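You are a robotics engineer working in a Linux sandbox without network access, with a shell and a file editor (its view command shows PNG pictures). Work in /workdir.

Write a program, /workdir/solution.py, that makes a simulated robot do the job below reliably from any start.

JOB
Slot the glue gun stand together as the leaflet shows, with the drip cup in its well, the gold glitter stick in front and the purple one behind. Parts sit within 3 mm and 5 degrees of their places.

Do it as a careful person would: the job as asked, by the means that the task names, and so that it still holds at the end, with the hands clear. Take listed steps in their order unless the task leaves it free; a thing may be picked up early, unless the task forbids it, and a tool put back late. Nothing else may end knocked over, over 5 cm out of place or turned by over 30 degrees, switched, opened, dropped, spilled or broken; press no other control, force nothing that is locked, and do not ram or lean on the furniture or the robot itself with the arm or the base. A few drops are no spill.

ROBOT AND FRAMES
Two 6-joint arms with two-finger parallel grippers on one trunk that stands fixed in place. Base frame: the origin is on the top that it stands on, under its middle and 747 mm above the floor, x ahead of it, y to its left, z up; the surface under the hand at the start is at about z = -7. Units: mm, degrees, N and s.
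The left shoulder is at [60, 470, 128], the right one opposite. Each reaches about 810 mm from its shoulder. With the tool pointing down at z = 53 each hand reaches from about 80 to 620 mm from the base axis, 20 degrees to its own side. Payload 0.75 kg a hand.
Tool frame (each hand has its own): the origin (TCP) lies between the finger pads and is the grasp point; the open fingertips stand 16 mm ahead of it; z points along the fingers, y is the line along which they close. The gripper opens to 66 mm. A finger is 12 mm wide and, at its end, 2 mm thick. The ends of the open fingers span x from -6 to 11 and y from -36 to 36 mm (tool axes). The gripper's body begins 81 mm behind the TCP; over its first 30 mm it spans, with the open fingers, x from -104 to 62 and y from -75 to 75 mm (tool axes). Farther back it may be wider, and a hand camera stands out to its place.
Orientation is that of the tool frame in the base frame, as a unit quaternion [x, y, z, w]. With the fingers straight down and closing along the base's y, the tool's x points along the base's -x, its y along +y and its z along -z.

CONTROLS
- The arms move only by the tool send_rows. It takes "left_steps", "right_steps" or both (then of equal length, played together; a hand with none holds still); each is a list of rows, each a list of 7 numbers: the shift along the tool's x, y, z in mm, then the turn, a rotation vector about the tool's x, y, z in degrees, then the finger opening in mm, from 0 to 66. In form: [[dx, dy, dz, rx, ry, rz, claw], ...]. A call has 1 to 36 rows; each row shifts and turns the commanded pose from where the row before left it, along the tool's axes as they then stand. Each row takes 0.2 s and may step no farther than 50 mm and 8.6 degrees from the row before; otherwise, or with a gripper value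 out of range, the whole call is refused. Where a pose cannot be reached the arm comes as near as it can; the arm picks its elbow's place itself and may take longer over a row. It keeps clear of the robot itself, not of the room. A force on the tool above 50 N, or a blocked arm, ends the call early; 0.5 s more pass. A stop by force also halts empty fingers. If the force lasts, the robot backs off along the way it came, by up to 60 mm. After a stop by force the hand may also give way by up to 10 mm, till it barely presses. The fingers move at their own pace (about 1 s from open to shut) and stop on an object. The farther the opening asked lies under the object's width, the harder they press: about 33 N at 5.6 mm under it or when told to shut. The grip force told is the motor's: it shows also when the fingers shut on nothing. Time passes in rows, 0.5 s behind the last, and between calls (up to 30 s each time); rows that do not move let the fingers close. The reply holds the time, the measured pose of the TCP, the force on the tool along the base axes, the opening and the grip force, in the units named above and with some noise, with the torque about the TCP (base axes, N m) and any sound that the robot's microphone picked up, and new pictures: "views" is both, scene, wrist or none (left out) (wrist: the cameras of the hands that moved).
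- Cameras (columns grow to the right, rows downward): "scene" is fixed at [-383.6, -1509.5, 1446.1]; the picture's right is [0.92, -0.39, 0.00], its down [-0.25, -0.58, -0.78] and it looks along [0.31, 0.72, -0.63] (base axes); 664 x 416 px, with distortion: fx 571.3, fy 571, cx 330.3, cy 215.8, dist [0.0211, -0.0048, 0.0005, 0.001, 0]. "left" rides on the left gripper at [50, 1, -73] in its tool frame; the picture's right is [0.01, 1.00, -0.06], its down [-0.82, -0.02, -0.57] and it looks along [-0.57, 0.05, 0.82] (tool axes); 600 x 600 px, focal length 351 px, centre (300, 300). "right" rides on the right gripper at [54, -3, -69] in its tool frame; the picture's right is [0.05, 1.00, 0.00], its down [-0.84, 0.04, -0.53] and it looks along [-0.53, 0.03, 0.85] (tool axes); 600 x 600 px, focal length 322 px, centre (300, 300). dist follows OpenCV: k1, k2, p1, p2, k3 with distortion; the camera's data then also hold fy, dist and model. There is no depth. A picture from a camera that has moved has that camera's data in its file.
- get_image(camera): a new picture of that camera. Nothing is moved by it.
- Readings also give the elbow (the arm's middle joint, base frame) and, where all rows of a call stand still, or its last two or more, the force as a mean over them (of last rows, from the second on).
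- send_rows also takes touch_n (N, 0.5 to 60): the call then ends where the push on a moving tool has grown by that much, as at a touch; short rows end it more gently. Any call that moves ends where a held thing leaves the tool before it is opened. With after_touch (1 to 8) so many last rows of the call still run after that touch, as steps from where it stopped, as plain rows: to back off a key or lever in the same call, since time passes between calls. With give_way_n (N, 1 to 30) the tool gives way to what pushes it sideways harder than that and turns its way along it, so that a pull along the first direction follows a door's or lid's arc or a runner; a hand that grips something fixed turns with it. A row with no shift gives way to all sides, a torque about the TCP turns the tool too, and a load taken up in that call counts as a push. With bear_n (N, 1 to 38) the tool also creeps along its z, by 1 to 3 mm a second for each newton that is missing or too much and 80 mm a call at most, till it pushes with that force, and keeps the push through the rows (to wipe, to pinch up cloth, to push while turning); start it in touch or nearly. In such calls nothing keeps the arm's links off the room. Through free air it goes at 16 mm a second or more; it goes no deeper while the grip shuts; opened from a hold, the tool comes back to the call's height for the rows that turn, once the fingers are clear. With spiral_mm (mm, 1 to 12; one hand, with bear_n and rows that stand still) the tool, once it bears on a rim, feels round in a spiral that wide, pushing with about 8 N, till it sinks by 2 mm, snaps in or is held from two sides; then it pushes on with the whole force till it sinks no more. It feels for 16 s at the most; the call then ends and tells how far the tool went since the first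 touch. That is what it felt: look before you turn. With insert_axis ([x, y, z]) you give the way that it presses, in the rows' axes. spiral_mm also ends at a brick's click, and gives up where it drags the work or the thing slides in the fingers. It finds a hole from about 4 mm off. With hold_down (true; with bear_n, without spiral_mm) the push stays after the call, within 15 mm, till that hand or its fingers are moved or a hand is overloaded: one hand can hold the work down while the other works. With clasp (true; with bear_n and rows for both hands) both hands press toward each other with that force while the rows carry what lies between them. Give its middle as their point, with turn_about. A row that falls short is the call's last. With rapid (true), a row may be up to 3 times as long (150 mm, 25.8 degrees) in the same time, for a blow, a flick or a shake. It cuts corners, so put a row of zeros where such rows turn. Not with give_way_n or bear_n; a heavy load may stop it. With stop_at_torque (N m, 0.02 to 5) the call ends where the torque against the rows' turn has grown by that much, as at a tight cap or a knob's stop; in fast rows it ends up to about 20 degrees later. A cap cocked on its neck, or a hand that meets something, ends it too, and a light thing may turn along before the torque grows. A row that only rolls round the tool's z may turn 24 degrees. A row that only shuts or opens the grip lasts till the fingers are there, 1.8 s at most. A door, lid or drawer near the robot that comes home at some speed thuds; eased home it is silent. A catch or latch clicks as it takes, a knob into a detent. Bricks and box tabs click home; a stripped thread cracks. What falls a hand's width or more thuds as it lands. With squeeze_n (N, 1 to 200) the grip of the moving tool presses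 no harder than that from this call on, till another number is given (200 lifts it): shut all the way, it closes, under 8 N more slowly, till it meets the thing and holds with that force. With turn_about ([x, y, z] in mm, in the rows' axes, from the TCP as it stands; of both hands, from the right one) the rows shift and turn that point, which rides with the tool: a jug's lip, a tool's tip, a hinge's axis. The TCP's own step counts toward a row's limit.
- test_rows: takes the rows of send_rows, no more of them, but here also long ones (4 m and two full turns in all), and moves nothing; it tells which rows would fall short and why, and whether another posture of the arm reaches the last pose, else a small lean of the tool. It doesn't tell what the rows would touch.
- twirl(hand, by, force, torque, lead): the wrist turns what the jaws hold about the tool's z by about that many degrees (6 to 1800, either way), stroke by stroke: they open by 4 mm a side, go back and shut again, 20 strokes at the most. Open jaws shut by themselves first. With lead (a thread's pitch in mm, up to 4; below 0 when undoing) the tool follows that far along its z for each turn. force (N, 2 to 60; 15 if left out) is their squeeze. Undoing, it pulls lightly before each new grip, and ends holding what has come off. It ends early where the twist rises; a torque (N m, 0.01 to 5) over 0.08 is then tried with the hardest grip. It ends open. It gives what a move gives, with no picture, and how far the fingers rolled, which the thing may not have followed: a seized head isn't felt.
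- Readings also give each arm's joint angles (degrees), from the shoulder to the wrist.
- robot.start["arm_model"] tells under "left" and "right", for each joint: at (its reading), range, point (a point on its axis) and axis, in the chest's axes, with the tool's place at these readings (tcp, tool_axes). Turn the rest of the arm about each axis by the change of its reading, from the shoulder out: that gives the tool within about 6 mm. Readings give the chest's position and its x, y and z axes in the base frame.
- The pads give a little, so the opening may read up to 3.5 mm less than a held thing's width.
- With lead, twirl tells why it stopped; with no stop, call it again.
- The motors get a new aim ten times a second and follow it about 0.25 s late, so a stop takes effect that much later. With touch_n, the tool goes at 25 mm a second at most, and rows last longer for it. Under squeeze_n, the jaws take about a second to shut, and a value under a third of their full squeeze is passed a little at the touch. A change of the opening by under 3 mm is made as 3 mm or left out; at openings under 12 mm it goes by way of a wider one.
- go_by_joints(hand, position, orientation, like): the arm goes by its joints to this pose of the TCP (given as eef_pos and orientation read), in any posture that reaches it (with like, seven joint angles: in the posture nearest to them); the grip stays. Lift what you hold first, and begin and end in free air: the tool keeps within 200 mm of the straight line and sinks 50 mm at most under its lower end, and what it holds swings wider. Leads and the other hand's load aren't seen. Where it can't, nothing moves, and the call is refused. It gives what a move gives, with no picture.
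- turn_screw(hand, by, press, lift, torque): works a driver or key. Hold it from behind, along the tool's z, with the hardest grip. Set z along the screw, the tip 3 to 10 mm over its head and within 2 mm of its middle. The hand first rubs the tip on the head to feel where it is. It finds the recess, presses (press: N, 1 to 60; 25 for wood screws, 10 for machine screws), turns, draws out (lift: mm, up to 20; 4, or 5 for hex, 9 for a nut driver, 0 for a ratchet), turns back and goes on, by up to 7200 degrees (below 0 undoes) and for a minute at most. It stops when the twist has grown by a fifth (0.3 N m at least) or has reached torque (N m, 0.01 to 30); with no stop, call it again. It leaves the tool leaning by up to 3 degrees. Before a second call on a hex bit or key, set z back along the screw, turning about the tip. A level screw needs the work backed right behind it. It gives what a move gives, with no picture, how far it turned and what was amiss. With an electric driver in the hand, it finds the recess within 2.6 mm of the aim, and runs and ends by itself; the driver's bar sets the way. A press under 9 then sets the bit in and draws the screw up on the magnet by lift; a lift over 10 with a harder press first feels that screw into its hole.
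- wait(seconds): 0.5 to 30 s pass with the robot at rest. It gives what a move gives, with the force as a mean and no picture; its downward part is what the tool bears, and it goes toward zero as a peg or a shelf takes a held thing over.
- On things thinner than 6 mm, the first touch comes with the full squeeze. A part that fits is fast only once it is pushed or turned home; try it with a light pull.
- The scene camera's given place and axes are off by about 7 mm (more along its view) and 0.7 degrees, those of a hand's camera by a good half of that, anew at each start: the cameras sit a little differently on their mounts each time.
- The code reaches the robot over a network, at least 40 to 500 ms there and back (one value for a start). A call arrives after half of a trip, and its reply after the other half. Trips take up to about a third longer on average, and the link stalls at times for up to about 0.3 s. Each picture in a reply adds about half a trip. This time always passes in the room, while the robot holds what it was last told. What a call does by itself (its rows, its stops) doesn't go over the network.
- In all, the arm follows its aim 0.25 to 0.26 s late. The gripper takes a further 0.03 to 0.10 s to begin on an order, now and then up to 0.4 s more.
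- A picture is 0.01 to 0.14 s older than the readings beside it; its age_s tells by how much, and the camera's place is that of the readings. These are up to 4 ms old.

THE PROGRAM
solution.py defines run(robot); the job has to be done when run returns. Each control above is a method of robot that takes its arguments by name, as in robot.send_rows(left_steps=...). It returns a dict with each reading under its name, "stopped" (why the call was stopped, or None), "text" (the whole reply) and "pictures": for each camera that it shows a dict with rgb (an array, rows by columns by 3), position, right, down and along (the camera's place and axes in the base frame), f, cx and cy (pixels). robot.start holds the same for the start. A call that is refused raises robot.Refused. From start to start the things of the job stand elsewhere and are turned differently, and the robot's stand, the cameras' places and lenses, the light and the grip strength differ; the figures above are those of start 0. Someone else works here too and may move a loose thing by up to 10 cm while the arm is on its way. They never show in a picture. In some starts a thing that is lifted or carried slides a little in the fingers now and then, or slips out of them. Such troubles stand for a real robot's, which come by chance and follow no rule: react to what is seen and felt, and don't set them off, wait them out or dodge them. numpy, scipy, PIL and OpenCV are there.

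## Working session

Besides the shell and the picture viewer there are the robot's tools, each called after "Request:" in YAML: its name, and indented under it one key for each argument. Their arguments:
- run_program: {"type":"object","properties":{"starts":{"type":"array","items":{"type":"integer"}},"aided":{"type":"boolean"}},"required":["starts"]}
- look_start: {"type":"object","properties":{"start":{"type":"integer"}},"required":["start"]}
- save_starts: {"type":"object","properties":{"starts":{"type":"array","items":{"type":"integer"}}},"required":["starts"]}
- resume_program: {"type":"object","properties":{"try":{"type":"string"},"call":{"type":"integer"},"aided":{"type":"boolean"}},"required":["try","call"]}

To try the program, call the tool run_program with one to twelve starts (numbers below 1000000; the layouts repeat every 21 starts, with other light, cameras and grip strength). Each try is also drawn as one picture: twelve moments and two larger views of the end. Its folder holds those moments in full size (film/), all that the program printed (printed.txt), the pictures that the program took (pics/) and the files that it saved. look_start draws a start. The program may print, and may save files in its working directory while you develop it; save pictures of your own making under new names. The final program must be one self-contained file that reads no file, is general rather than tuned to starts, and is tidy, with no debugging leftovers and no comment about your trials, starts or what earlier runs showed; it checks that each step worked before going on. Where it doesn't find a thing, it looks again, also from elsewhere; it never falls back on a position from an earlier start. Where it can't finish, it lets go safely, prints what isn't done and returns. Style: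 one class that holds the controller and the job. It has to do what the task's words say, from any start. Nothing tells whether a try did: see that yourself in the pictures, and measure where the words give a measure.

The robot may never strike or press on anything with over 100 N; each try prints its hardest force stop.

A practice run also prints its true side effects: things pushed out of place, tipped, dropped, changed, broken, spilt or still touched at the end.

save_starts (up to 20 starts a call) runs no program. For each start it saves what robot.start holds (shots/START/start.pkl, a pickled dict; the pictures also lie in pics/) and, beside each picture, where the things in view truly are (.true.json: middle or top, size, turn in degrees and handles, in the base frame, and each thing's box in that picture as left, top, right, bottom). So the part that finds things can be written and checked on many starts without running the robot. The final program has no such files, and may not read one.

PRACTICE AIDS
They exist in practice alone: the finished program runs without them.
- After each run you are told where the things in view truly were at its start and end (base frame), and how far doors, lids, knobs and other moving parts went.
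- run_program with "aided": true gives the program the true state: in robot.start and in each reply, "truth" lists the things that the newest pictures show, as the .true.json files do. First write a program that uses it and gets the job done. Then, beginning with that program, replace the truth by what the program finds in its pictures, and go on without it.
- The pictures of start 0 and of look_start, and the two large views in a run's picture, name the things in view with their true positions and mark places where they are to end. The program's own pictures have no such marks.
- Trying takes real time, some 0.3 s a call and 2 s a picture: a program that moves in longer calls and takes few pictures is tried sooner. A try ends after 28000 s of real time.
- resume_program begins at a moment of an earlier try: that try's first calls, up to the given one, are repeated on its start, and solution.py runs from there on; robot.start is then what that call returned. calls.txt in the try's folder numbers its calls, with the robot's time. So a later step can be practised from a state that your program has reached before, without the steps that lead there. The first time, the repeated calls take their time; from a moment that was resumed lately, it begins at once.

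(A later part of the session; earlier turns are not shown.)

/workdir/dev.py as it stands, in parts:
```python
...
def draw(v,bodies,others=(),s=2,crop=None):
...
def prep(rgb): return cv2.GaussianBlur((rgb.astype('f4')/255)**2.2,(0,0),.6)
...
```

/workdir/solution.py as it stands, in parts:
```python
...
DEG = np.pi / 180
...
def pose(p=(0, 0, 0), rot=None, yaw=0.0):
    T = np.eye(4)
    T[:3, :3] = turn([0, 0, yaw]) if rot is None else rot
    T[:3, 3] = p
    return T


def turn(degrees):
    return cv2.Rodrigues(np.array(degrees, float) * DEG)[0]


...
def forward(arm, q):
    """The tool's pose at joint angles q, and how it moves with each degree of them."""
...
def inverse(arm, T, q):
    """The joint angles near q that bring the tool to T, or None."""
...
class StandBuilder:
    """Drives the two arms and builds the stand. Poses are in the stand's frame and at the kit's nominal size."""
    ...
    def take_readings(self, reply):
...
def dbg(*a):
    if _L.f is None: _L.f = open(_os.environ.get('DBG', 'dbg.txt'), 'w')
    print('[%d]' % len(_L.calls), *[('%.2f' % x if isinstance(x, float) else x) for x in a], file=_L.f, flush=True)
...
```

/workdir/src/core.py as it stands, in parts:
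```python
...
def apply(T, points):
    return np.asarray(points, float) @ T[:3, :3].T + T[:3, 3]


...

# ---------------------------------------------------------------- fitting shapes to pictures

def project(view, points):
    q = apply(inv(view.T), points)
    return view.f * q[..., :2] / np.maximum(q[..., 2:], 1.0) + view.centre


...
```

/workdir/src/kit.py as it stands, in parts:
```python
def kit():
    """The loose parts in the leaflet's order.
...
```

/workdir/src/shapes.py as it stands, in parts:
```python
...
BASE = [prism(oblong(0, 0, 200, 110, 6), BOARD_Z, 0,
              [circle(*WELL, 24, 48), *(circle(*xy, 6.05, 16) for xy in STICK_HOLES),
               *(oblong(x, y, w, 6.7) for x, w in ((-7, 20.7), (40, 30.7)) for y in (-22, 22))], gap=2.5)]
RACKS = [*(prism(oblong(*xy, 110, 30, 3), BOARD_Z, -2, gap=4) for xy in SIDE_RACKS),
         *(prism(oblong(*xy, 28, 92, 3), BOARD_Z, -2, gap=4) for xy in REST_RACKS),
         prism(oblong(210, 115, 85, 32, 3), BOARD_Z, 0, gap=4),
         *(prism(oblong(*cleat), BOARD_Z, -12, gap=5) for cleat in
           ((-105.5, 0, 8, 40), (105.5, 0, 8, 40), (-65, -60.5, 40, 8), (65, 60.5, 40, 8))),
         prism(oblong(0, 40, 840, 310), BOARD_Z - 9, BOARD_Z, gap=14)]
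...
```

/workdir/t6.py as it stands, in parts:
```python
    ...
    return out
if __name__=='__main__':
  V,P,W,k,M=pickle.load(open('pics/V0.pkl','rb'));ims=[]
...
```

View /workdir/runs/007_start0/film.png

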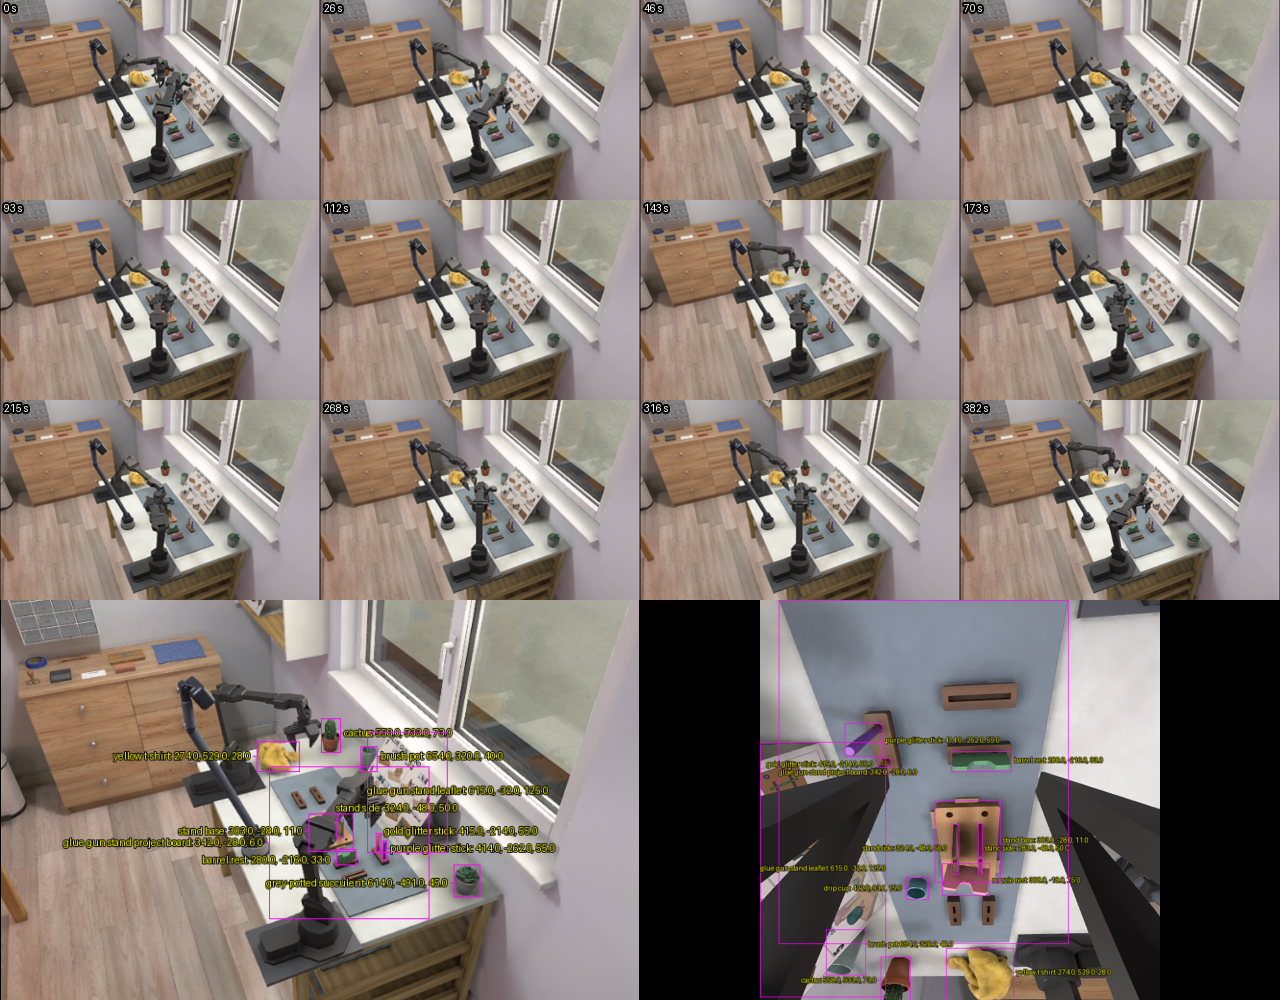

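```bash
cd /workdir && cut -c1-150 runs/007_start0/dbg.txt | tail -n +150 | grep -v ' line ' | head -130
```

```text
[129] look #32 left m0.81 n55 [ 0.17 -0.02  0.02  0.01 -0.05 -0.01] k0.996
[130] look #33 right m0.90 n281 [-0.02 -0.07  0.03  0.01 -0.01 -0.01] k0.996
[130]    confirm front side m0.69 n422 c0.91 [ 20.78 -21.79   6.52] [ 0.38  0.08 -0.07] True
[130]    watch step [-0.02 -0.33 -0.17  0.01 -0.01 -0.  ] sd [0.14 0.09 0.13 0.18 0.17 0.1 ]
[133] look #34 left m0.81 n54 [ 0.08  0.   -0.03  0.   -0.02 -0.01] k0.996
[134] look #35 right m0.90 n281 [-0.04 -0.06  0.02  0.01 -0.01 -0.01] k0.996
[134]    confirm front side m0.71 n424 c0.90 [ 21.06 -21.6    6.7 ] [ 0.41  0.01 -0.05] True
[134]    watch step [ 0.05 -0.17 -0.27  0.03 -0.09  0.02] sd [0.13 0.08 0.13 0.17 0.17 0.1 ]
[135] lower [0.99 0.5  3.17 0.29 0.18 0.03] [-1.26  3.68  1.65]
[136] lower [ 0.44 -0.06 -1.22  0.13  0.66 -0.08] [-3.29  8.61  0.62]
[137] lower [-0.36 -0.03 -5.52 -0.06  0.99 -0.02] [-2.64  6.31  1.33]
[138] look #36 left m0.78 n41 [ 0.    0.06  0.05  0.02 -0.01 -0.02] k0.996
[139] look #37 right m0.88 n263 [-0.01 -0.09 -0.   -0.01 -0.   -0.01] k0.996
[139]    confirm front side m0.77 n361 c0.89 [ 19.65 -22.67  -5.99] [-0.26  0.98 -0.16] True
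[139]    watch step [ 0.03 -0.44 -0.41 -0.19 -0.02 -0.15] sd [0.13 0.09 0.13 0.17 0.17 0.1 ]
[139] lowered [-0.35 -0.67 -5.99 -0.26  0.98 -0.16] [-2.64  6.31  1.33]
[140] pushed [ 0.73  0.01  0.63 -0.16 -0.21  0.04] [  5.6 -11.1   2.7]
[141] look #38 left m0.75 n40 [-0.    0.11  0.06  0.03  0.    0.02] k0.996
[142] look #39 right m0.89 n255 [ 0.16 -0.03  0.01  0.01 -0.02 -0.01] k0.996
[142]    confirm front side m0.74 n343 c0.87 [ 20.23 -22.07 -11.37] [-0.3   0.24 -0.04] True
[142]    watch step [-0.18  0.01  0.   -0.14  0.46 -0.09] sd [0.14 0.09 0.13 0.17 0.18 0.1 ]
[142] pushed [ 0.23 -0.07  0.63 -0.3   0.24 -0.04] [  5.6 -11.1   2.7]
[145] look #40 left m0.86 n110 [ 0.36 -0.03 -0.36 -0.06  0.07 -0.02] k0.996
[146] look #41 right m0.90 n282 [ 0.14 -0.09  0.02  0.02  0.01  0.  ] k0.996
[146]    confirm front side m0.77 n471 c0.84 [ 20.43 -22.17 -12.01] [-0.22 -0.08  0.14] True
[146] RESULT front side [ 0.43 -0.17 -0.01 -0.22 -0.08  0.14]
[150] look #42 right m0.85 n854 [ 0.04  0.15 -0.88  0.11 -0.1   0.06] k0.995
[150]    confirm nozzle rest m0.78 n181 c0.92 [264.92 -19.92 -13.97] [ 0.17 -0.   89.97] True
[150] plan right 10 0 0 3.02 8
[152] look #43 right m0.79 n195 [-0.27  0.07  0.32 -0.21  0.19  0.04] k0.995
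[152]    confirm nozzle rest m0.83 n207 c0.92 [264.87 -19.99 -14.03] [ 0.18  0.06 90.11] True
[155]   settle [ 0.15  0.63 -2.58  0.15 -0.16 -0.44] -> [-0.06  0.9   0.39  0.14 -0.07 -0.1 ]
[156]   settle [-0.06  0.9   0.39  0.14 -0.07 -0.1 ] -> [ 0.77 -1.85 -1.39 -0.33 -0.07  0.03]
[157]   settle [ 0.77 -1.85 -1.39 -0.33 -0.07  0.03] -> [ 0.02  1.48  0.09  0.13 -0.08  0.02]
[158]   settle [ 0.02  1.48  0.09  0.13 -0.08  0.02] -> [ 0.36  0.24  0.09  0.26 -0.07 -0.1 ]
[159] look #44 right m0.77 n114 [ 0.1  -0.27  0.03  0.    0.05  0.01] k0.995
[159]    confirm nozzle rest m0.78 n202 c0.95 [264.91 -19.59 -14.11] [ 0.11 -0.12 90.  ] True
[160] grip 4.80 [ 0.02  0.39  0.14 -0.19  0.1   0.08]
[165] look #45 right m0.83 n219 [ 0.71  0.82 -0.36  0.1  -0.06 -0.1 ] k0.995
[166] look #46 left m0.90 n283 [ 0.03 -0.12 -0.17 -0.07  0.01 -0.02] k0.995
[166]    confirm nozzle rest m0.75 n437 c0.96 [-10.84   1.15  77.44] [-0.04 -0.76 89.78] True
[166]    watch step [ 0.33  0.15  0.2  -0.05 -0.17 -0.06] sd [0.09 0.04 0.14 0.11 0.24 0.07]
[168]   settle [-0.35 -1.08 -4.47 -0.08  0.03  0.33] -> [ 0.15 -0.82 -1.98 -0.43  0.18 -0.12]
[169]   settle [ 0.15 -0.82 -1.98 -0.43  0.18 -0.12] -> [-0.46 -0.43  1.25 -0.44  0.04  0.08]
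[170] look #47 right m0.84 n210 [ 0.27 -0.41  0.11 -0.01  0.07 -0.02] k0.995
[171] look #48 left m0.90 n280 [ 0.02 -0.02 -0.07  0.01 -0.   -0.  ] k0.995
[171]    confirm nozzle rest m0.73 n423 c0.96 [-9.85  0.64 52.8 ] [ 0.18 -0.18 89.96] True
[171]    watch step [-0.31  0.27  0.18  0.04  0.25  0.01] sd [0.1  0.04 0.16 0.09 0.27 0.07]
[181] look #49 right m0.84 n214 [ 0.21  0.32 -0.04  0.08  0.07 -0.02] k0.995
[182] look #50 left m0.90 n280 [ 0.   -0.03 -0.05  0.01 -0.    0.  ] k0.995
[182]    confirm nozzle rest m0.73 n425 c0.96 [-10.84   0.05  52.74] [ 0.21  0.14 90.06] True
[182]    watch step [ 0.22  0.26  0.34 -0.01 -0.02  0.04] sd [0.1  0.04 0.15 0.09 0.27 0.07]
[197] look #51 right m0.84 n211 [ 0.04  0.13 -0.08  0.    0.08  0.04] k0.995
[198] look #52 left m0.90 n280 [ 0.   -0.03 -0.04  0.01 -0.    0.  ] k0.995
[198]    confirm nozzle rest m0.73 n425 c0.96 [-10.     0.54  53.01] [ 0.08 -0.11 90.  ] True
[198]    watch step [ 0.25  0.6   0.07 -0.    0.02  0.02] sd [0.1  0.04 0.14 0.1  0.26 0.07]
[213] look #53 right m0.84 n211 [ 0.3  -0.23  0.05 -0.03  0.01  0.03] k0.995
[214] look #54 left m0.90 n280 [-0.01 -0.03 -0.03  0.01 -0.01  0.  ] k0.995
[214]    confirm nozzle rest m0.73 n425 c0.96 [-11.18   0.4   53.25] [ 0.32  0.15 90.05] True
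[214]    watch step [-0.05  0.34 -0.01 -0.07  0.07  0.06] sd [0.1  0.04 0.15 0.1  0.26 0.07]
[229] lower [-0.45 -1.21  1.55 -0.54 -0.19 -0.04] [-2.45 -5.33  0.7 ]
[230] lower [-0.39 -1.08 -3.39 -0.66 -0.65 -0.08] [-1.39 -4.3   0.79]
[231] lower [-0.27 -1.42 -8.24 -0.89 -1.    0.02] [-1.92 -3.34  1.85]
[232] look #55 right m0.82 n222 [ 0.18 -0.03 -0.1   0.01  0.04 -0.02] k0.995
[233] look #56 left m0.91 n231 [ 0.   -0.06 -0.02  0.01  0.    0.  ] k0.995
[233]    confirm nozzle rest m0.78 n378 c0.96 [-10.5   -1.31  40.78] [-1.53 -0.19 89.91] True
[233]    watch step [ 0.1   0.2  -0.07 -0.1  -0.02 -0.13] sd [0.1  0.04 0.17 0.1  0.28 0.07]
[233] lowered [-0.5  -1.31 -8.22 -0.86 -1.1  -0.08] [-1.92 -3.34  1.85]
[234] pushed [-3.06  6.44 12.62  1.17  1.48  0.18] [ 0.1 -0.1 24.2]
[235] look #57 right m0.70 n137 [-0.09 -0.06 -0.27 -0.03  0.13  0.04] k0.995
[236] look #58 left m0.91 n216 [-0.14  0.02 -0.04  0.02  0.04  0.  ] k0.995
[236]    confirm nozzle rest m0.39 n358 c0.91 [-12.99   5.27  28.13] [ 0.57  0.47 89.61] False
[236]    watch step [-0.81  0.63 -0.7  -0.74  1.13 -0.55] sd [0.2  0.06 0.54 0.15 0.64 0.1 ]
[236] pushed [-3.15  6.73 13.    1.17  1.36  0.1 ] [ 0.1 -0.1 24.2]
[239] look #59 left m0.89 n278 [-0.34  0.03  0.11  0.01 -0.02  0.01] k0.995
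[240] look #60 right m0.79 n195 [ 0.12  0.27  0.4   0.1  -0.    0.  ] k0.995
[240]    confirm nozzle rest m0.45 n578 c0.90 [-11.54   5.22  30.9 ] [ 1.32  0.63 87.22] True
[240] RESULT nozzle rest [-1.54  5.22 14.9   0.44  1.25 -2.78]
[243] real time 354.77 cpu 19.49
```

```bash
cd /workdir && cat > view.py <<'EOF'
# view.py run out n[,n..] [scale] [cols] [focus: part name or x,y,z] [half-size px] [raw]
import sys,pickle,glob
from dev import *
exec(open('/workdir/src/kit.py').read())
def load(run):
    d=glob.glob('/workdir/runs/%s*'%run)[0]
    st,calls,views=pickle.load(open(d+'/calls.pkl','rb'))
    pics=[p for _,_,c in calls for p in c['pictures'].values()]
    return st,calls,{v['n']:v for v in views},pics
def getview(views,pics,n):
    d=views[n];rgb=cv2.imdecode(pics[n]['rgb'],1)
    return Record(rgb=rgb,image=prep(rgb),free=np.unpackbits(d['free']).reshape(600,600)>0,T=d['T'],f=d['f'],centre=d['centre'],maps=None,parts=d['parts'],n=n,tint=d['tint'],hand=d['hand'])
if __name__=='__main__':
    a=sys.argv;st,calls,views,pics=load(a[1]);s=float(a[4]) if len(a)>4 else 1;cols=int(a[5]) if len(a)>5 else 2
    K={p.name:p for p in kit()};ims=[]
    for n in map(int,a[3].split(',')):
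        v=getview(views,pics,n);bs=[Record(solids=BASE,T=np.eye(4))]+[Record(solids=K[k].solids,T=T) for k,T in v.parts if T is not None]
        im=draw(v,[] if 'raw' in a else bs,[Record(solids=RACKS,T=np.eye(4))],s)
        if len(a)>7:
            c=[float(x) for x in a[6].split(',')] if ',' in a[6] else apply(dict(v.parts)[a[6]],K[a[6]].middle)
            uv=(599-project(v,np.array(c)))*s;h=int(int(a[7])*s);im=cv2.getRectSubPix(im,(2*h,2*h),tuple(map(float,np.rint(uv)+.5)))
        cv2.putText(im,'%d %s'%(n,v.hand),(4,14),0,.5,(0,255,255),1);ims.append(im)
    while len(ims)%cols: ims.append(ims[0]*0)
    cv2.imwrite(a[2],np.vstack([np.hstack(ims[i:i+cols]) for i in range(0,len(ims),cols)]))
EOF
python view.py 007 /tmp/a.png 7,8,9,10 1 2
```

```text
(no output)
```

View /tmp/a.png

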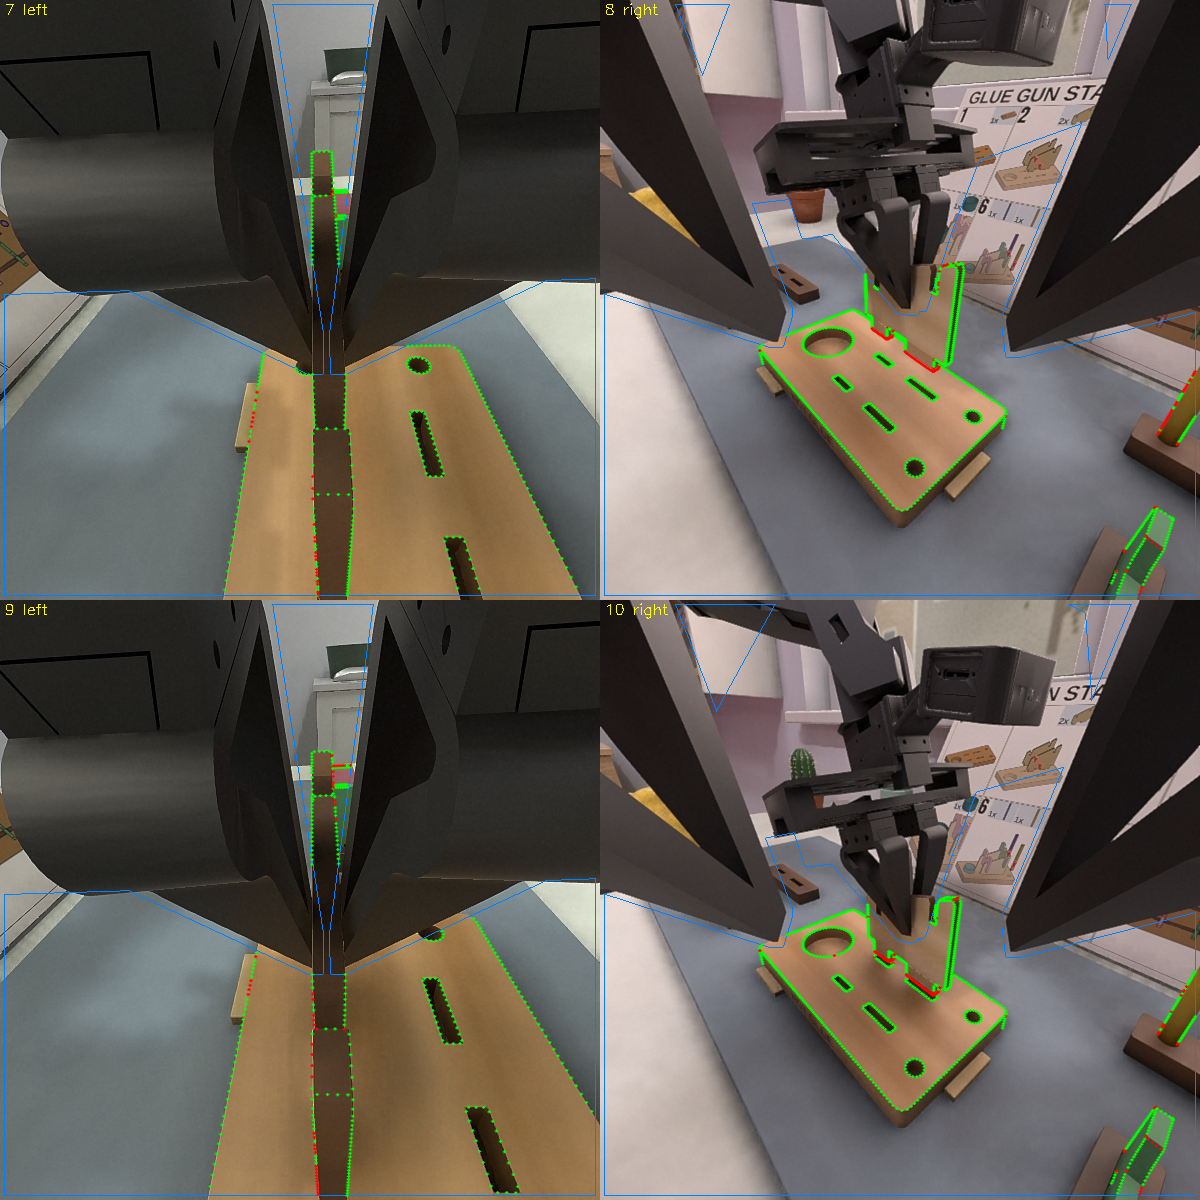

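```bash
cd /workdir && python view.py 007 /tmp/a.png 8,10,27,29 5 2 20,0,35 60 raw && python view.py 007 /tmp/b.png 46,56,58,59 4 2 0,0,55 75
```

```text
(no output)
```

View /tmp/a.png

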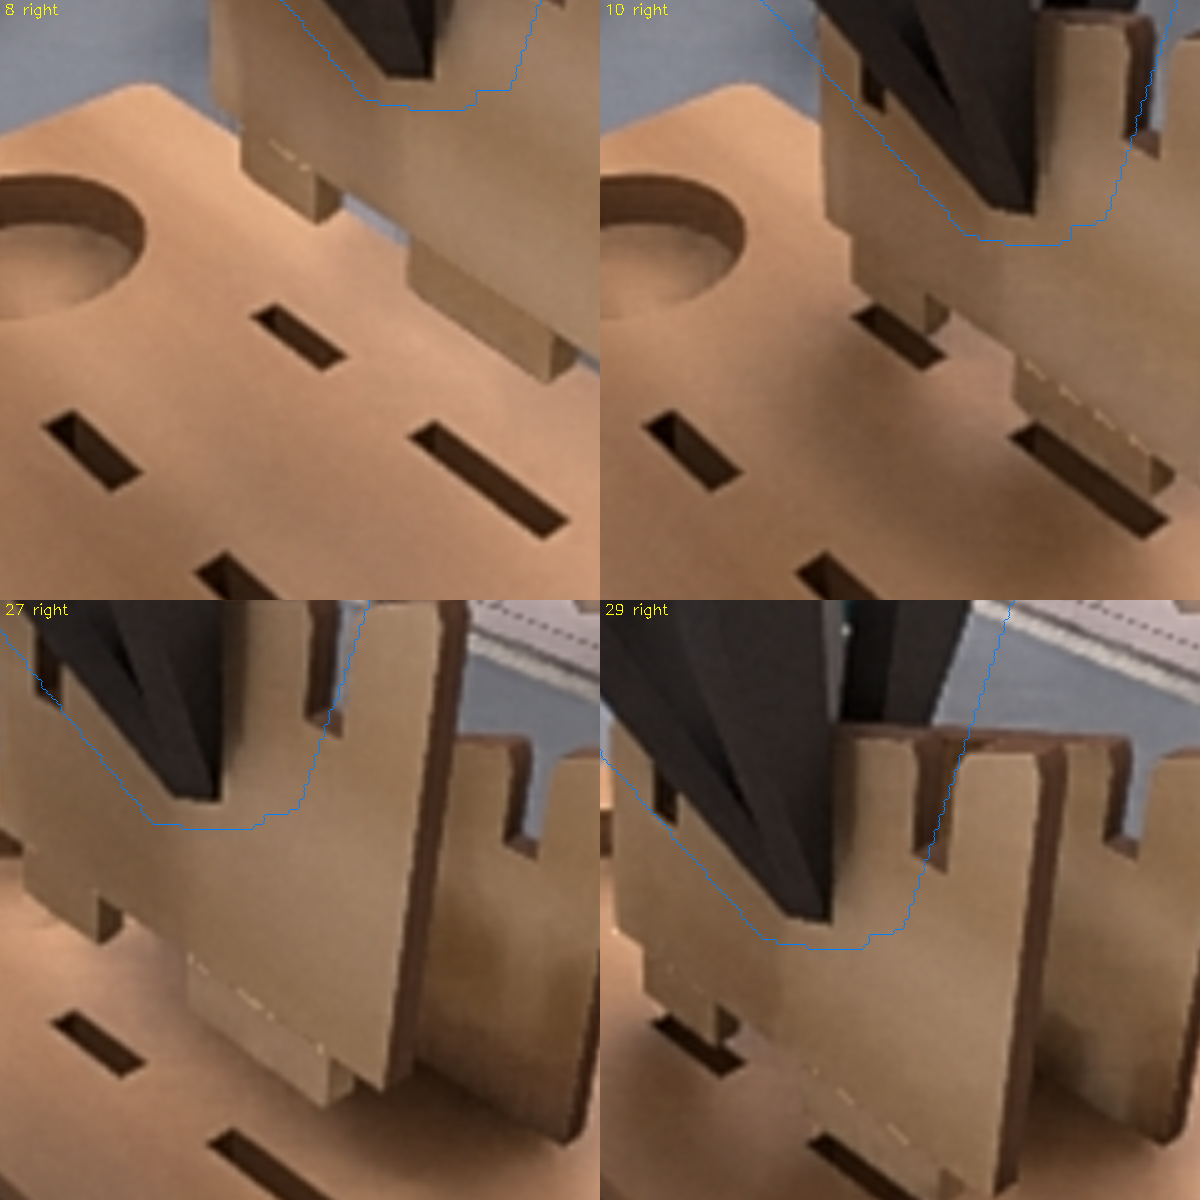

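View /tmp/b.png

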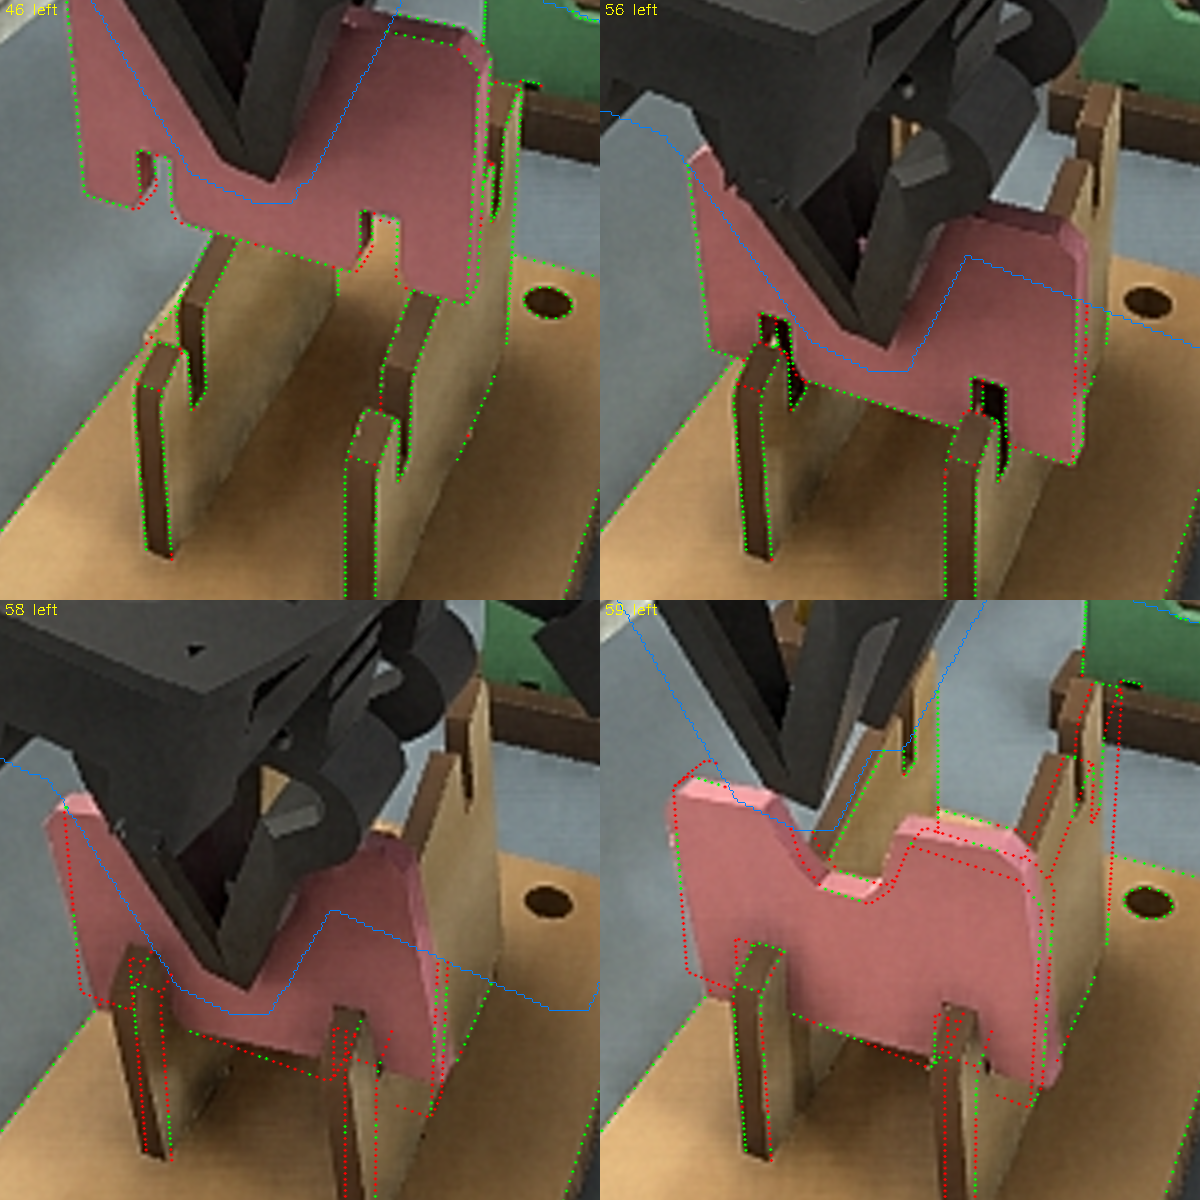

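```bash
cd /workdir && cat > jl.py <<'EOF'
import sys,os
os.environ['DBG']='/tmp/dbg.txt'
from view import *
import solution as S
class R:
    Refused=Exception
    def __init__(s,st): s.start=st
def joints(run):
    st,calls,views,pics=load(run);j=S.StandBuilder(R(st));out=[]
    for i,(name,k,c) in enumerate(calls):
        if name!='send_rows': continue
        for arm in j.arms:
            if arm.name+'_steps' in k:
                aims=[];q=arm.q
                for r in k[arm.name+'_steps']:
                    arm.aim=arm.aim@pose(r[:3],turn(r[3:6]));q2=inverse(arm,arm.aim,q);q=q if q2 is None else q2;aims.append(q)
                q0=arm.q;j.take_readings(c);J=forward(arm,arm.q)[1]
                tau=J[:3].T@arm.force/DEG/1000+J[3:].T@np.array(c[arm.name+'_torque'])
                out.append(Record(i=i+1,arm=arm.name,aims=np.array(aims),q0=q0,q=arm.q,tau=tau,t=c['t'],aim=arm.aim,A=arm))
                if c['stopped'] or 'out of reach' in c['text']: arm.aim=forward(arm,arm.q)[0]
    return out
if __name__=='__main__':
    o=joints(sys.argv[1]);a,b=int(sys.argv[2]),int(sys.argv[3])
    f=lambda v:' '.join('%5.2f'%x for x in v)
    for r in o:
        if a<=r.i<=b: print(r.i,r.arm[0],'aim-q0',f(r.aims[-1]-r.q0),'| dq',f(r.q-r.q0),'| lag',f(r.q-r.aims[-1]))
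EOF
python jl.py 007 27 58; python jl.py 007 171 195
```

```text
27 l aim-q0 -0.03  1.01  3.54  0.77 -4.38 -0.63 | dq -0.00  0.65  2.93  0.55 -3.75 -0.39 | lag  0.03 -0.36 -0.61 -0.22  0.63  0.24
28 l aim-q0 -0.12 -0.39  1.05 -0.30 -1.25 -0.38 | dq  0.00  0.03  0.59  0.05 -0.71 -0.28 | lag  0.12  0.42 -0.45  0.35  0.53  0.10
29 l aim-q0 -0.18 -0.41 -0.02 -0.30 -0.68 -0.18 | dq -0.00 -0.05  0.17 -0.33 -0.52 -0.02 | lag  0.18  0.36  0.18 -0.03  0.16  0.16
32 l aim-q0  0.13 -0.38 -0.12  0.29 -0.27  0.86 | dq  0.10 -0.01 -0.05  0.11 -0.06  0.72 | lag -0.03  0.37  0.07 -0.18  0.22 -0.14
33 l aim-q0  0.13 -0.41 -0.01 -1.11 -0.04 -0.52 | dq  0.07  0.03 -0.02 -0.94  0.14 -0.33 | lag -0.06  0.43 -0.01  0.16  0.18  0.19
34 l aim-q0  0.13 -0.41 -0.01  0.64 -0.40  0.14 | dq  0.08  0.04 -0.05  0.57 -0.26 -0.06 | lag -0.06  0.45 -0.04 -0.08  0.14 -0.20
35 l aim-q0  0.13 -0.40 -0.03 -0.82  0.35  0.64 | dq  0.01 -0.02  0.11 -0.49  0.03  0.10 | lag -0.12  0.38  0.14  0.33 -0.32 -0.54
36 l aim-q0  0.13 -0.41 -0.01  0.29  0.03  0.17 | dq  0.11 -0.13  0.23  0.32 -0.21  0.14 | lag -0.02  0.29  0.24  0.04 -0.24 -0.03
37 l aim-q0  0.13 -0.40 -0.03 -0.85 -0.25  0.17 | dq  0.14  0.05 -0.10 -0.96  0.00  0.32 | lag  0.01  0.45 -0.07 -0.11  0.25  0.15
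38 l aim-q0  0.12 -0.41 -0.03  0.19  0.02  0.16 | dq  0.18  0.09  0.05  0.02  0.07  0.09 | lag  0.06  0.50  0.08 -0.17  0.06 -0.07
39 l aim-q0  0.12 -0.41 -0.01 -0.52 -0.39  0.69 | dq -0.00 -0.05  0.09 -0.36 -0.13  0.61 | lag -0.12  0.36  0.11  0.16  0.26 -0.08
40 l aim-q0  0.13 -0.41 -0.01 -0.03 -0.37 -0.54 | dq  0.01  0.01 -0.02  0.05  0.11 -0.08 | lag -0.12  0.43 -0.02  0.07  0.48  0.47
41 l aim-q0  0.12 -0.41 -0.02 -0.25 -0.56 -0.65 | dq  0.05  0.01 -0.03 -0.27 -0.01 -0.10 | lag -0.07  0.43 -0.02 -0.01  0.54  0.55
42 l aim-q0  0.12 -0.41 -0.01  0.03 -0.61 -0.09 | dq  0.12  0.03 -0.08 -0.29  0.09  0.23 | lag -0.00  0.44 -0.06 -0.32  0.70  0.32
43 l aim-q0  0.13 -0.41 -0.00  0.03 -0.79 -0.58 | dq -0.01 -0.11  0.26  0.07 -0.59 -0.41 | lag -0.14  0.30  0.26  0.04  0.20  0.17
44 l aim-q0  0.13 -0.41 -0.01  0.02  0.40  0.48 | dq -0.02  0.01 -0.02  0.04  0.12 -0.02 | lag -0.15  0.43 -0.01  0.02 -0.28 -0.51
47 l aim-q0  0.13 -0.37 -0.07 -0.17  0.43  0.55 | dq -0.00  0.00  0.01  0.00 -0.02 -0.00 | lag -0.13  0.38  0.08  0.17 -0.45 -0.56
48 l aim-q0  0.13 -0.39 -0.05 -0.20  0.48  0.62 | dq  0.00  0.09  0.02 -0.01  0.09  0.50 | lag -0.13  0.48  0.07  0.19 -0.40 -0.12
49 l aim-q0  0.13 -0.42 -0.00 -0.24 -0.02 -0.64 | dq  0.01 -0.01  0.09 -0.04 -0.02 -0.47 | lag -0.13  0.41  0.09  0.20 -0.00  0.17
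50 l aim-q0  0.12 -0.41 -0.01 -0.05 -0.46  0.41 | dq  0.00 -0.05  0.10 -0.11 -0.28  0.35 | lag -0.12  0.36  0.11 -0.06  0.18 -0.06
51 l aim-q0  0.13 -0.41 -0.01  0.20  0.47 -0.47 | dq  0.00  0.03 -0.04  0.09  0.23 -0.18 | lag -0.13  0.45 -0.03 -0.11 -0.23  0.29
52 l aim-q0  0.13 -0.42 -0.00 -0.05 -0.38 -0.05 | dq -0.03  0.06 -0.14  0.13  0.05 -0.07 | lag -0.16  0.48 -0.13  0.18  0.43 -0.02
53 l aim-q0  0.13 -0.41 -0.01 -0.30 -0.02 -0.04 | dq  0.06 -0.04  0.09 -0.30 -0.10  0.15 | lag -0.08  0.37  0.10  0.00 -0.09  0.20
54 l aim-q0  0.13 -0.41 -0.02  0.20 -0.02 -0.04 | dq  0.17 -0.02  0.02 -0.03 -0.01  0.02 | lag  0.04  0.39  0.03 -0.23  0.01  0.06
55 l aim-q0  0.12 -0.39 -0.05 -0.45 -0.00  0.35 | dq -0.02  0.02 -0.04 -0.14  0.05  0.12 | lag -0.14  0.41  0.01  0.31  0.06 -0.23
56 l aim-q0  0.12 -0.41 -0.00 -0.38 -0.38 -0.04 | dq  0.15  0.02 -0.06 -0.63 -0.19  0.28 | lag  0.02  0.43 -0.06 -0.25  0.19  0.32
57 l aim-q0  0.13 -0.41 -0.01  0.24  0.49 -0.04 | dq  0.08  0.00  0.02  0.04  0.19  0.07 | lag -0.05  0.41  0.02 -0.20 -0.29  0.11
58 l aim-q0  0.13 -0.40 -0.04 -0.16  0.04 -0.03 | dq  0.00 -0.03  0.07 -0.12 -0.00  0.04 | lag -0.13  0.37  0.10  0.04 -0.04  0.07
172 r aim-q0 -0.01 -0.34 -0.13  0.59 -0.17 -0.01 | dq -0.04  0.04 -0.08  0.10  0.10  0.16 | lag -0.02  0.38  0.04 -0.48  0.27  0.17
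173 r aim-q0 -0.03 -0.41 -0.01  0.68 -0.36 -0.56 | dq  0.01  0.00  0.01  0.51  0.03 -0.58 | lag  0.04  0.41  0.01 -0.17  0.39 -0.02
174 r aim-q0 -0.03 -0.41 -0.01 -0.66 -0.44  0.57 | dq -0.03 -0.04  0.08 -0.79 -0.33  0.42 | lag  0.00  0.37  0.09 -0.13  0.11 -0.15
175 r aim-q0 -0.03 -0.41  0.01  0.86  0.40 -0.27 | dq  0.02  0.06 -0.10  0.45  0.48  0.10 | lag  0.05  0.47 -0.11 -0.41  0.08  0.37
176 r aim-q0 -0.03 -0.41  0.00  0.42 -0.48 -0.49 | dq  0.00 -0.03  0.05  0.02 -0.05 -0.46 | lag  0.03  0.38  0.05 -0.39  0.43  0.03
177 r aim-q0 -0.03 -0.41 -0.00  0.45 -0.62  0.44 | dq -0.04  0.02 -0.04  0.07 -0.16  0.41 | lag -0.01  0.43 -0.04 -0.38  0.46 -0.03
178 r aim-q0 -0.03 -0.41  0.01  0.53 -0.48 -0.39 | dq  0.00  0.00  0.00  0.00  0.00  0.00 | lag  0.03  0.41 -0.01 -0.53  0.48  0.39
179 r aim-q0 -0.03 -0.40 -0.02  0.57 -0.52 -0.51 | dq  0.05  0.01 -0.04 -0.08 -0.38 -0.13 | lag  0.08  0.41 -0.02 -0.65  0.13  0.37
180 r aim-q0 -0.02 -0.41 -0.00  0.21  0.48 -0.10 | dq  0.00 -0.04  0.12  0.02  0.17 -0.01 | lag  0.02  0.37  0.12 -0.19 -0.30  0.09
183 r aim-q0 -0.04 -0.33 -0.21 -0.19  0.45 -0.17 | dq -0.02 -0.10  0.16 -0.28  0.30 -0.19 | lag  0.03  0.23  0.37 -0.09 -0.15 -0.02
184 r aim-q0 -0.03 -0.41 -0.00  0.76 -0.75  0.37 | dq -0.02  0.03 -0.10  0.45 -0.10  0.21 | lag  0.01  0.44 -0.10 -0.30  0.64 -0.15
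185 r aim-q0 -0.03 -0.42  0.01 -0.22 -0.73 -0.09 | dq  0.04  0.07 -0.08 -0.34 -0.11  0.13 | lag  0.07  0.49 -0.10 -0.12  0.62  0.22
186 r aim-q0 -0.03 -0.42  0.01  0.48 -0.59 -0.09 | dq  0.02  0.01 -0.05 -0.02 -0.21  0.03 | lag  0.04  0.42 -0.06 -0.50  0.37  0.12
187 r aim-q0 -0.03 -0.41 -0.00  0.53  0.40 -0.46 | dq -0.04  0.08 -0.13  0.10  0.45 -0.10 | lag -0.01  0.49 -0.13 -0.43  0.04  0.35
188 r aim-q0 -0.03 -0.42  0.02  0.50 -0.55 -0.09 | dq  0.01 -0.07  0.12 -0.02 -0.30  0.04 | lag  0.03  0.35  0.10 -0.53  0.25  0.13
189 r aim-q0 -0.03 -0.40 -0.02  0.56  0.16 -0.10 | dq  0.02 -0.06  0.14 -0.07 -0.23 -0.06 | lag  0.05  0.34  0.16 -0.63 -0.40  0.04
190 r aim-q0 -0.03 -0.40 -0.01  0.62  0.39 -0.10 | dq  0.01  0.11 -0.22  0.04  0.63  0.06 | lag  0.04  0.51 -0.21 -0.58  0.25  0.16
191 r aim-q0 -0.02 -0.41  0.00  0.32 -0.56 -0.09 | dq -0.02 -0.06  0.17  0.02 -0.47  0.02 | lag  0.01  0.35  0.17 -0.30  0.10  0.11
192 r aim-q0 -0.03 -0.40 -0.01  0.65  0.06 -0.09 | dq -0.01 -0.05  0.05  0.54 -0.04 -0.14 | lag  0.02  0.35  0.06 -0.11 -0.10 -0.05
193 r aim-q0 -0.03 -0.40 -0.02 -0.42  0.09 -0.10 | dq  0.02  0.01 -0.00 -0.38 -0.03  0.12 | lag  0.05  0.41  0.02  0.04 -0.12  0.22
194 r aim-q0 -0.03 -0.42  0.01 -0.15  0.16 -0.09 | dq -0.03  0.01 -0.04 -0.26  0.03 -0.08 | lag  0.00  0.43 -0.05 -0.10 -0.13  0.01
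195 r aim-q0 -0.03 -0.42  0.01  0.52  0.22 -0.10 | dq  0.00  0.10 -0.21  0.00  0.73 -0.06 | lag  0.03  0.52 -0.22 -0.52  0.51  0.04
```

```bash
cd /workdir && cat > t9.py <<'EOF'
from view import *
st,calls,views,pics=load('007')
for i in range(170,200):
    n,k,c=calls[i]
    if n=='send_rows': print(i+1,c['right_eef_pos'],c['right_orientation'],c['right_joint angles'],c['right_elbow'])
    else:
        for h,p in c['pictures'].items():
            if h=='right': print('   cam',list(p['position']),list(p['right']),list(p['along']))
print(calls[190][2]['text'])
EOF
python t9.py
```

```text
172 [299.4, -10.2, 105.7] [0.012, 0.996, 0.025, 0.086] [65.5, 29.7, 0.0, 71.3, -8.2, 72.6, 68.8] [143.1, -288.0, 359.0]
173 [297.7, -9.6, 105.4] [0.008, 0.996, 0.026, 0.082] [65.5, 29.7, 0.0, 71.3, -7.6, 72.5, 68.3] [143.1, -288.0, 359.0]
174 [300.6, -10.0, 105.8] [0.01, 0.996, 0.026, 0.089] [65.5, 29.7, 0.0, 71.3, -8.5, 72.3, 68.8] [143.1, -288.0, 359.0]
175 [298.6, -10.5, 105.4] [0.012, 0.996, 0.024, 0.084] [65.5, 29.7, 0.0, 71.3, -8.0, 72.7, 68.7] [143.1, -288.0, 359.0]
176 [298.5, -10.5, 105.4] [0.008, 0.996, 0.024, 0.084] [65.5, 29.7, 0.0, 71.3, -8.0, 72.7, 68.3] [143.1, -288.0, 359.0]
177 [298.9, -9.9, 105.5] [0.012, 0.996, 0.026, 0.084] [65.5, 29.7, 0.0, 71.3, -8.0, 72.5, 68.7] [143.1, -288.0, 359.0]
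178 [298.9, -9.9, 105.5] [0.012, 0.996, 0.026, 0.084] [65.5, 29.7, 0.0, 71.3, -8.0, 72.5, 68.7] [143.1, -288.0, 359.0]
179 [299.3, -8.4, 105.8] [0.01, 0.996, 0.029, 0.086] [65.5, 29.7, 0.0, 71.3, -8.0, 72.1, 68.5] [143.1, -288.0, 359.0]
180 [298.8, -9.4, 105.4] [0.01, 0.996, 0.027, 0.085] [65.5, 29.7, 0.0, 71.3, -8.0, 72.4, 68.5] [143.1, -288.0, 359.0]
   cam [np.float64(234.0), np.float64(-14.8), np.float64(164.5)] [np.float64(-0.0342), np.float64(0.9983), np.float64(0.0479)] [np.float64(0.6693), np.float64(0.0584), np.float64(-0.7407)]
183 [299.1, -11.4, 105.4] [0.008, 0.996, 0.023, 0.086] [65.5, 29.7, 0.0, 71.3, -8.2, 72.9, 68.5] [143.1, -288.0, 359.0]
184 [298.2, -10.2, 105.5] [0.011, 0.996, 0.026, 0.083] [65.5, 29.7, 0.0, 71.3, -7.8, 72.6, 68.7] [143.1, -288.0, 359.0]
185 [299.2, -9.8, 105.5] [0.011, 0.996, 0.026, 0.086] [65.5, 29.7, 0.0, 71.3, -8.1, 72.5, 68.7] [143.1, -288.0, 359.0]
186 [299.5, -8.9, 105.8] [0.011, 0.996, 0.028, 0.087] [65.5, 29.7, 0.0, 71.3, -8.1, 72.2, 68.7] [143.1, -288.0, 359.0]
187 [299.2, -9.9, 105.6] [0.011, 0.996, 0.025, 0.085] [65.5, 29.7, 0.0, 71.3, -8.1, 72.6, 68.7] [143.1, -288.0, 359.0]
188 [299.4, -9.4, 105.7] [0.011, 0.996, 0.027, 0.086] [65.5, 29.7, 0.0, 71.3, -8.1, 72.4, 68.7] [143.1, -288.0, 359.0]
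189 [299.5, -9.2, 105.6] [0.01, 0.996, 0.028, 0.087] [65.5, 29.7, 0.0, 71.3, -8.1, 72.3, 68.7] [143.1, -288.0, 359.0]
190 [298.9, -10.3, 105.6] [0.011, 0.996, 0.024, 0.085] [65.5, 29.7, 0.0, 71.3, -8.1, 72.7, 68.7] [143.1, -288.0, 359.0]
191 [299.3, -9.5, 105.4] [0.011, 0.996, 0.027, 0.086] [65.5, 29.7, 0.0, 71.3, -8.1, 72.4, 68.7] [143.1, -288.0, 359.0]
192 [297.7, -8.9, 105.4] [0.011, 0.996, 0.029, 0.082] [65.5, 29.7, 0.0, 71.3, -7.6, 72.3, 68.6] [143.1, -288.0, 359.0]
193 [298.7, -9.2, 105.5] [0.011, 0.996, 0.028, 0.085] [65.5, 29.7, 0.0, 71.3, -7.9, 72.3, 68.6] [143.1, -288.0, 359.0]
194 [299.7, -9.6, 105.7] [0.01, 0.996, 0.027, 0.087] [65.5, 29.7, 0.0, 71.3, -8.2, 72.3, 68.6] [143.1, -288.0, 359.0]
195 [299.1, -11.1, 105.7] [0.01, 0.996, 0.022, 0.085] [65.5, 29.7, 0.0, 71.3, -8.2, 72.8, 68.6] [143.1, -288.0, 359.0]
196 [299.3, -10.3, 105.8] [0.01, 0.996, 0.025, 0.086] [65.5, 29.7, 0.0, 71.3, -8.2, 72.6, 68.6] [143.1, -288.0, 359.0]
   cam [np.float64(234.5), np.float64(-15.1), np.float64(164.5)] [np.float64(-0.0337), np.float64(0.9984), np.float64(0.0442)] [np.float64(0.6705), np.float64(0.0554), np.float64(-0.7398)]
199 [299.3, -10.3, 105.8] [0.01, 0.996, 0.025, 0.086] [65.5, 29.7, 0.0, 71.3, -8.2, 72.6, 68.6] [143.1, -288.0, 359.0]
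200 [299.3, -10.3, 105.8] [0.01, 0.996, 0.025, 0.086] [65.5, 29.7, 0.0, 71.3, -8.2, 72.6, 68.6] [143.1, -288.0, 359.0]
t: 301.9
left_eef_pos: [249.5, 96.0, 212.2]
left_orientation: [0.521, 0.816, -0.127, 0.216]
left_ft_force: [1.1, -2.0, 1.7]
left_mean force: [1.27, -1.61, 1.56]
left_torque: [0.17, 0.18, 0.01]
left_grip_width: 65.8
left_grip_force: 0.0
left_joint angles: [63.2, -6.4, 0.0, 105.2, -0.2, 52.2, -1.9]
left_elbow: [72.1, 446.9, 433.0]
right_eef_pos: [299.3, -9.5, 105.4]
right_orientation: [0.011, 0.996, 0.027, 0.086]
right_ft_force: [-1.2, -1.5, 0.3]
right_mean force: [-1.3, -2.16, -0.34]
right_torque: [-0.27, 0.07, -0.06]
right_grip_width: 4.8
right_grip_force: 32.8
right_joint angles: [65.5, 29.7, 0.0, 71.3, -8.1, 72.4, 68.7]
right_elbow: [143.1, -288.0, 359.0]
right joints allow a turn about the tool's z of: [100.0, -240.0]
chest position: [0.0, 0.1, 128.0]
chest axes: [[1.0, 0.0, 0.0], [0.0, 1.0, 0.0], [0.0, 0.0, 1.0]]
```

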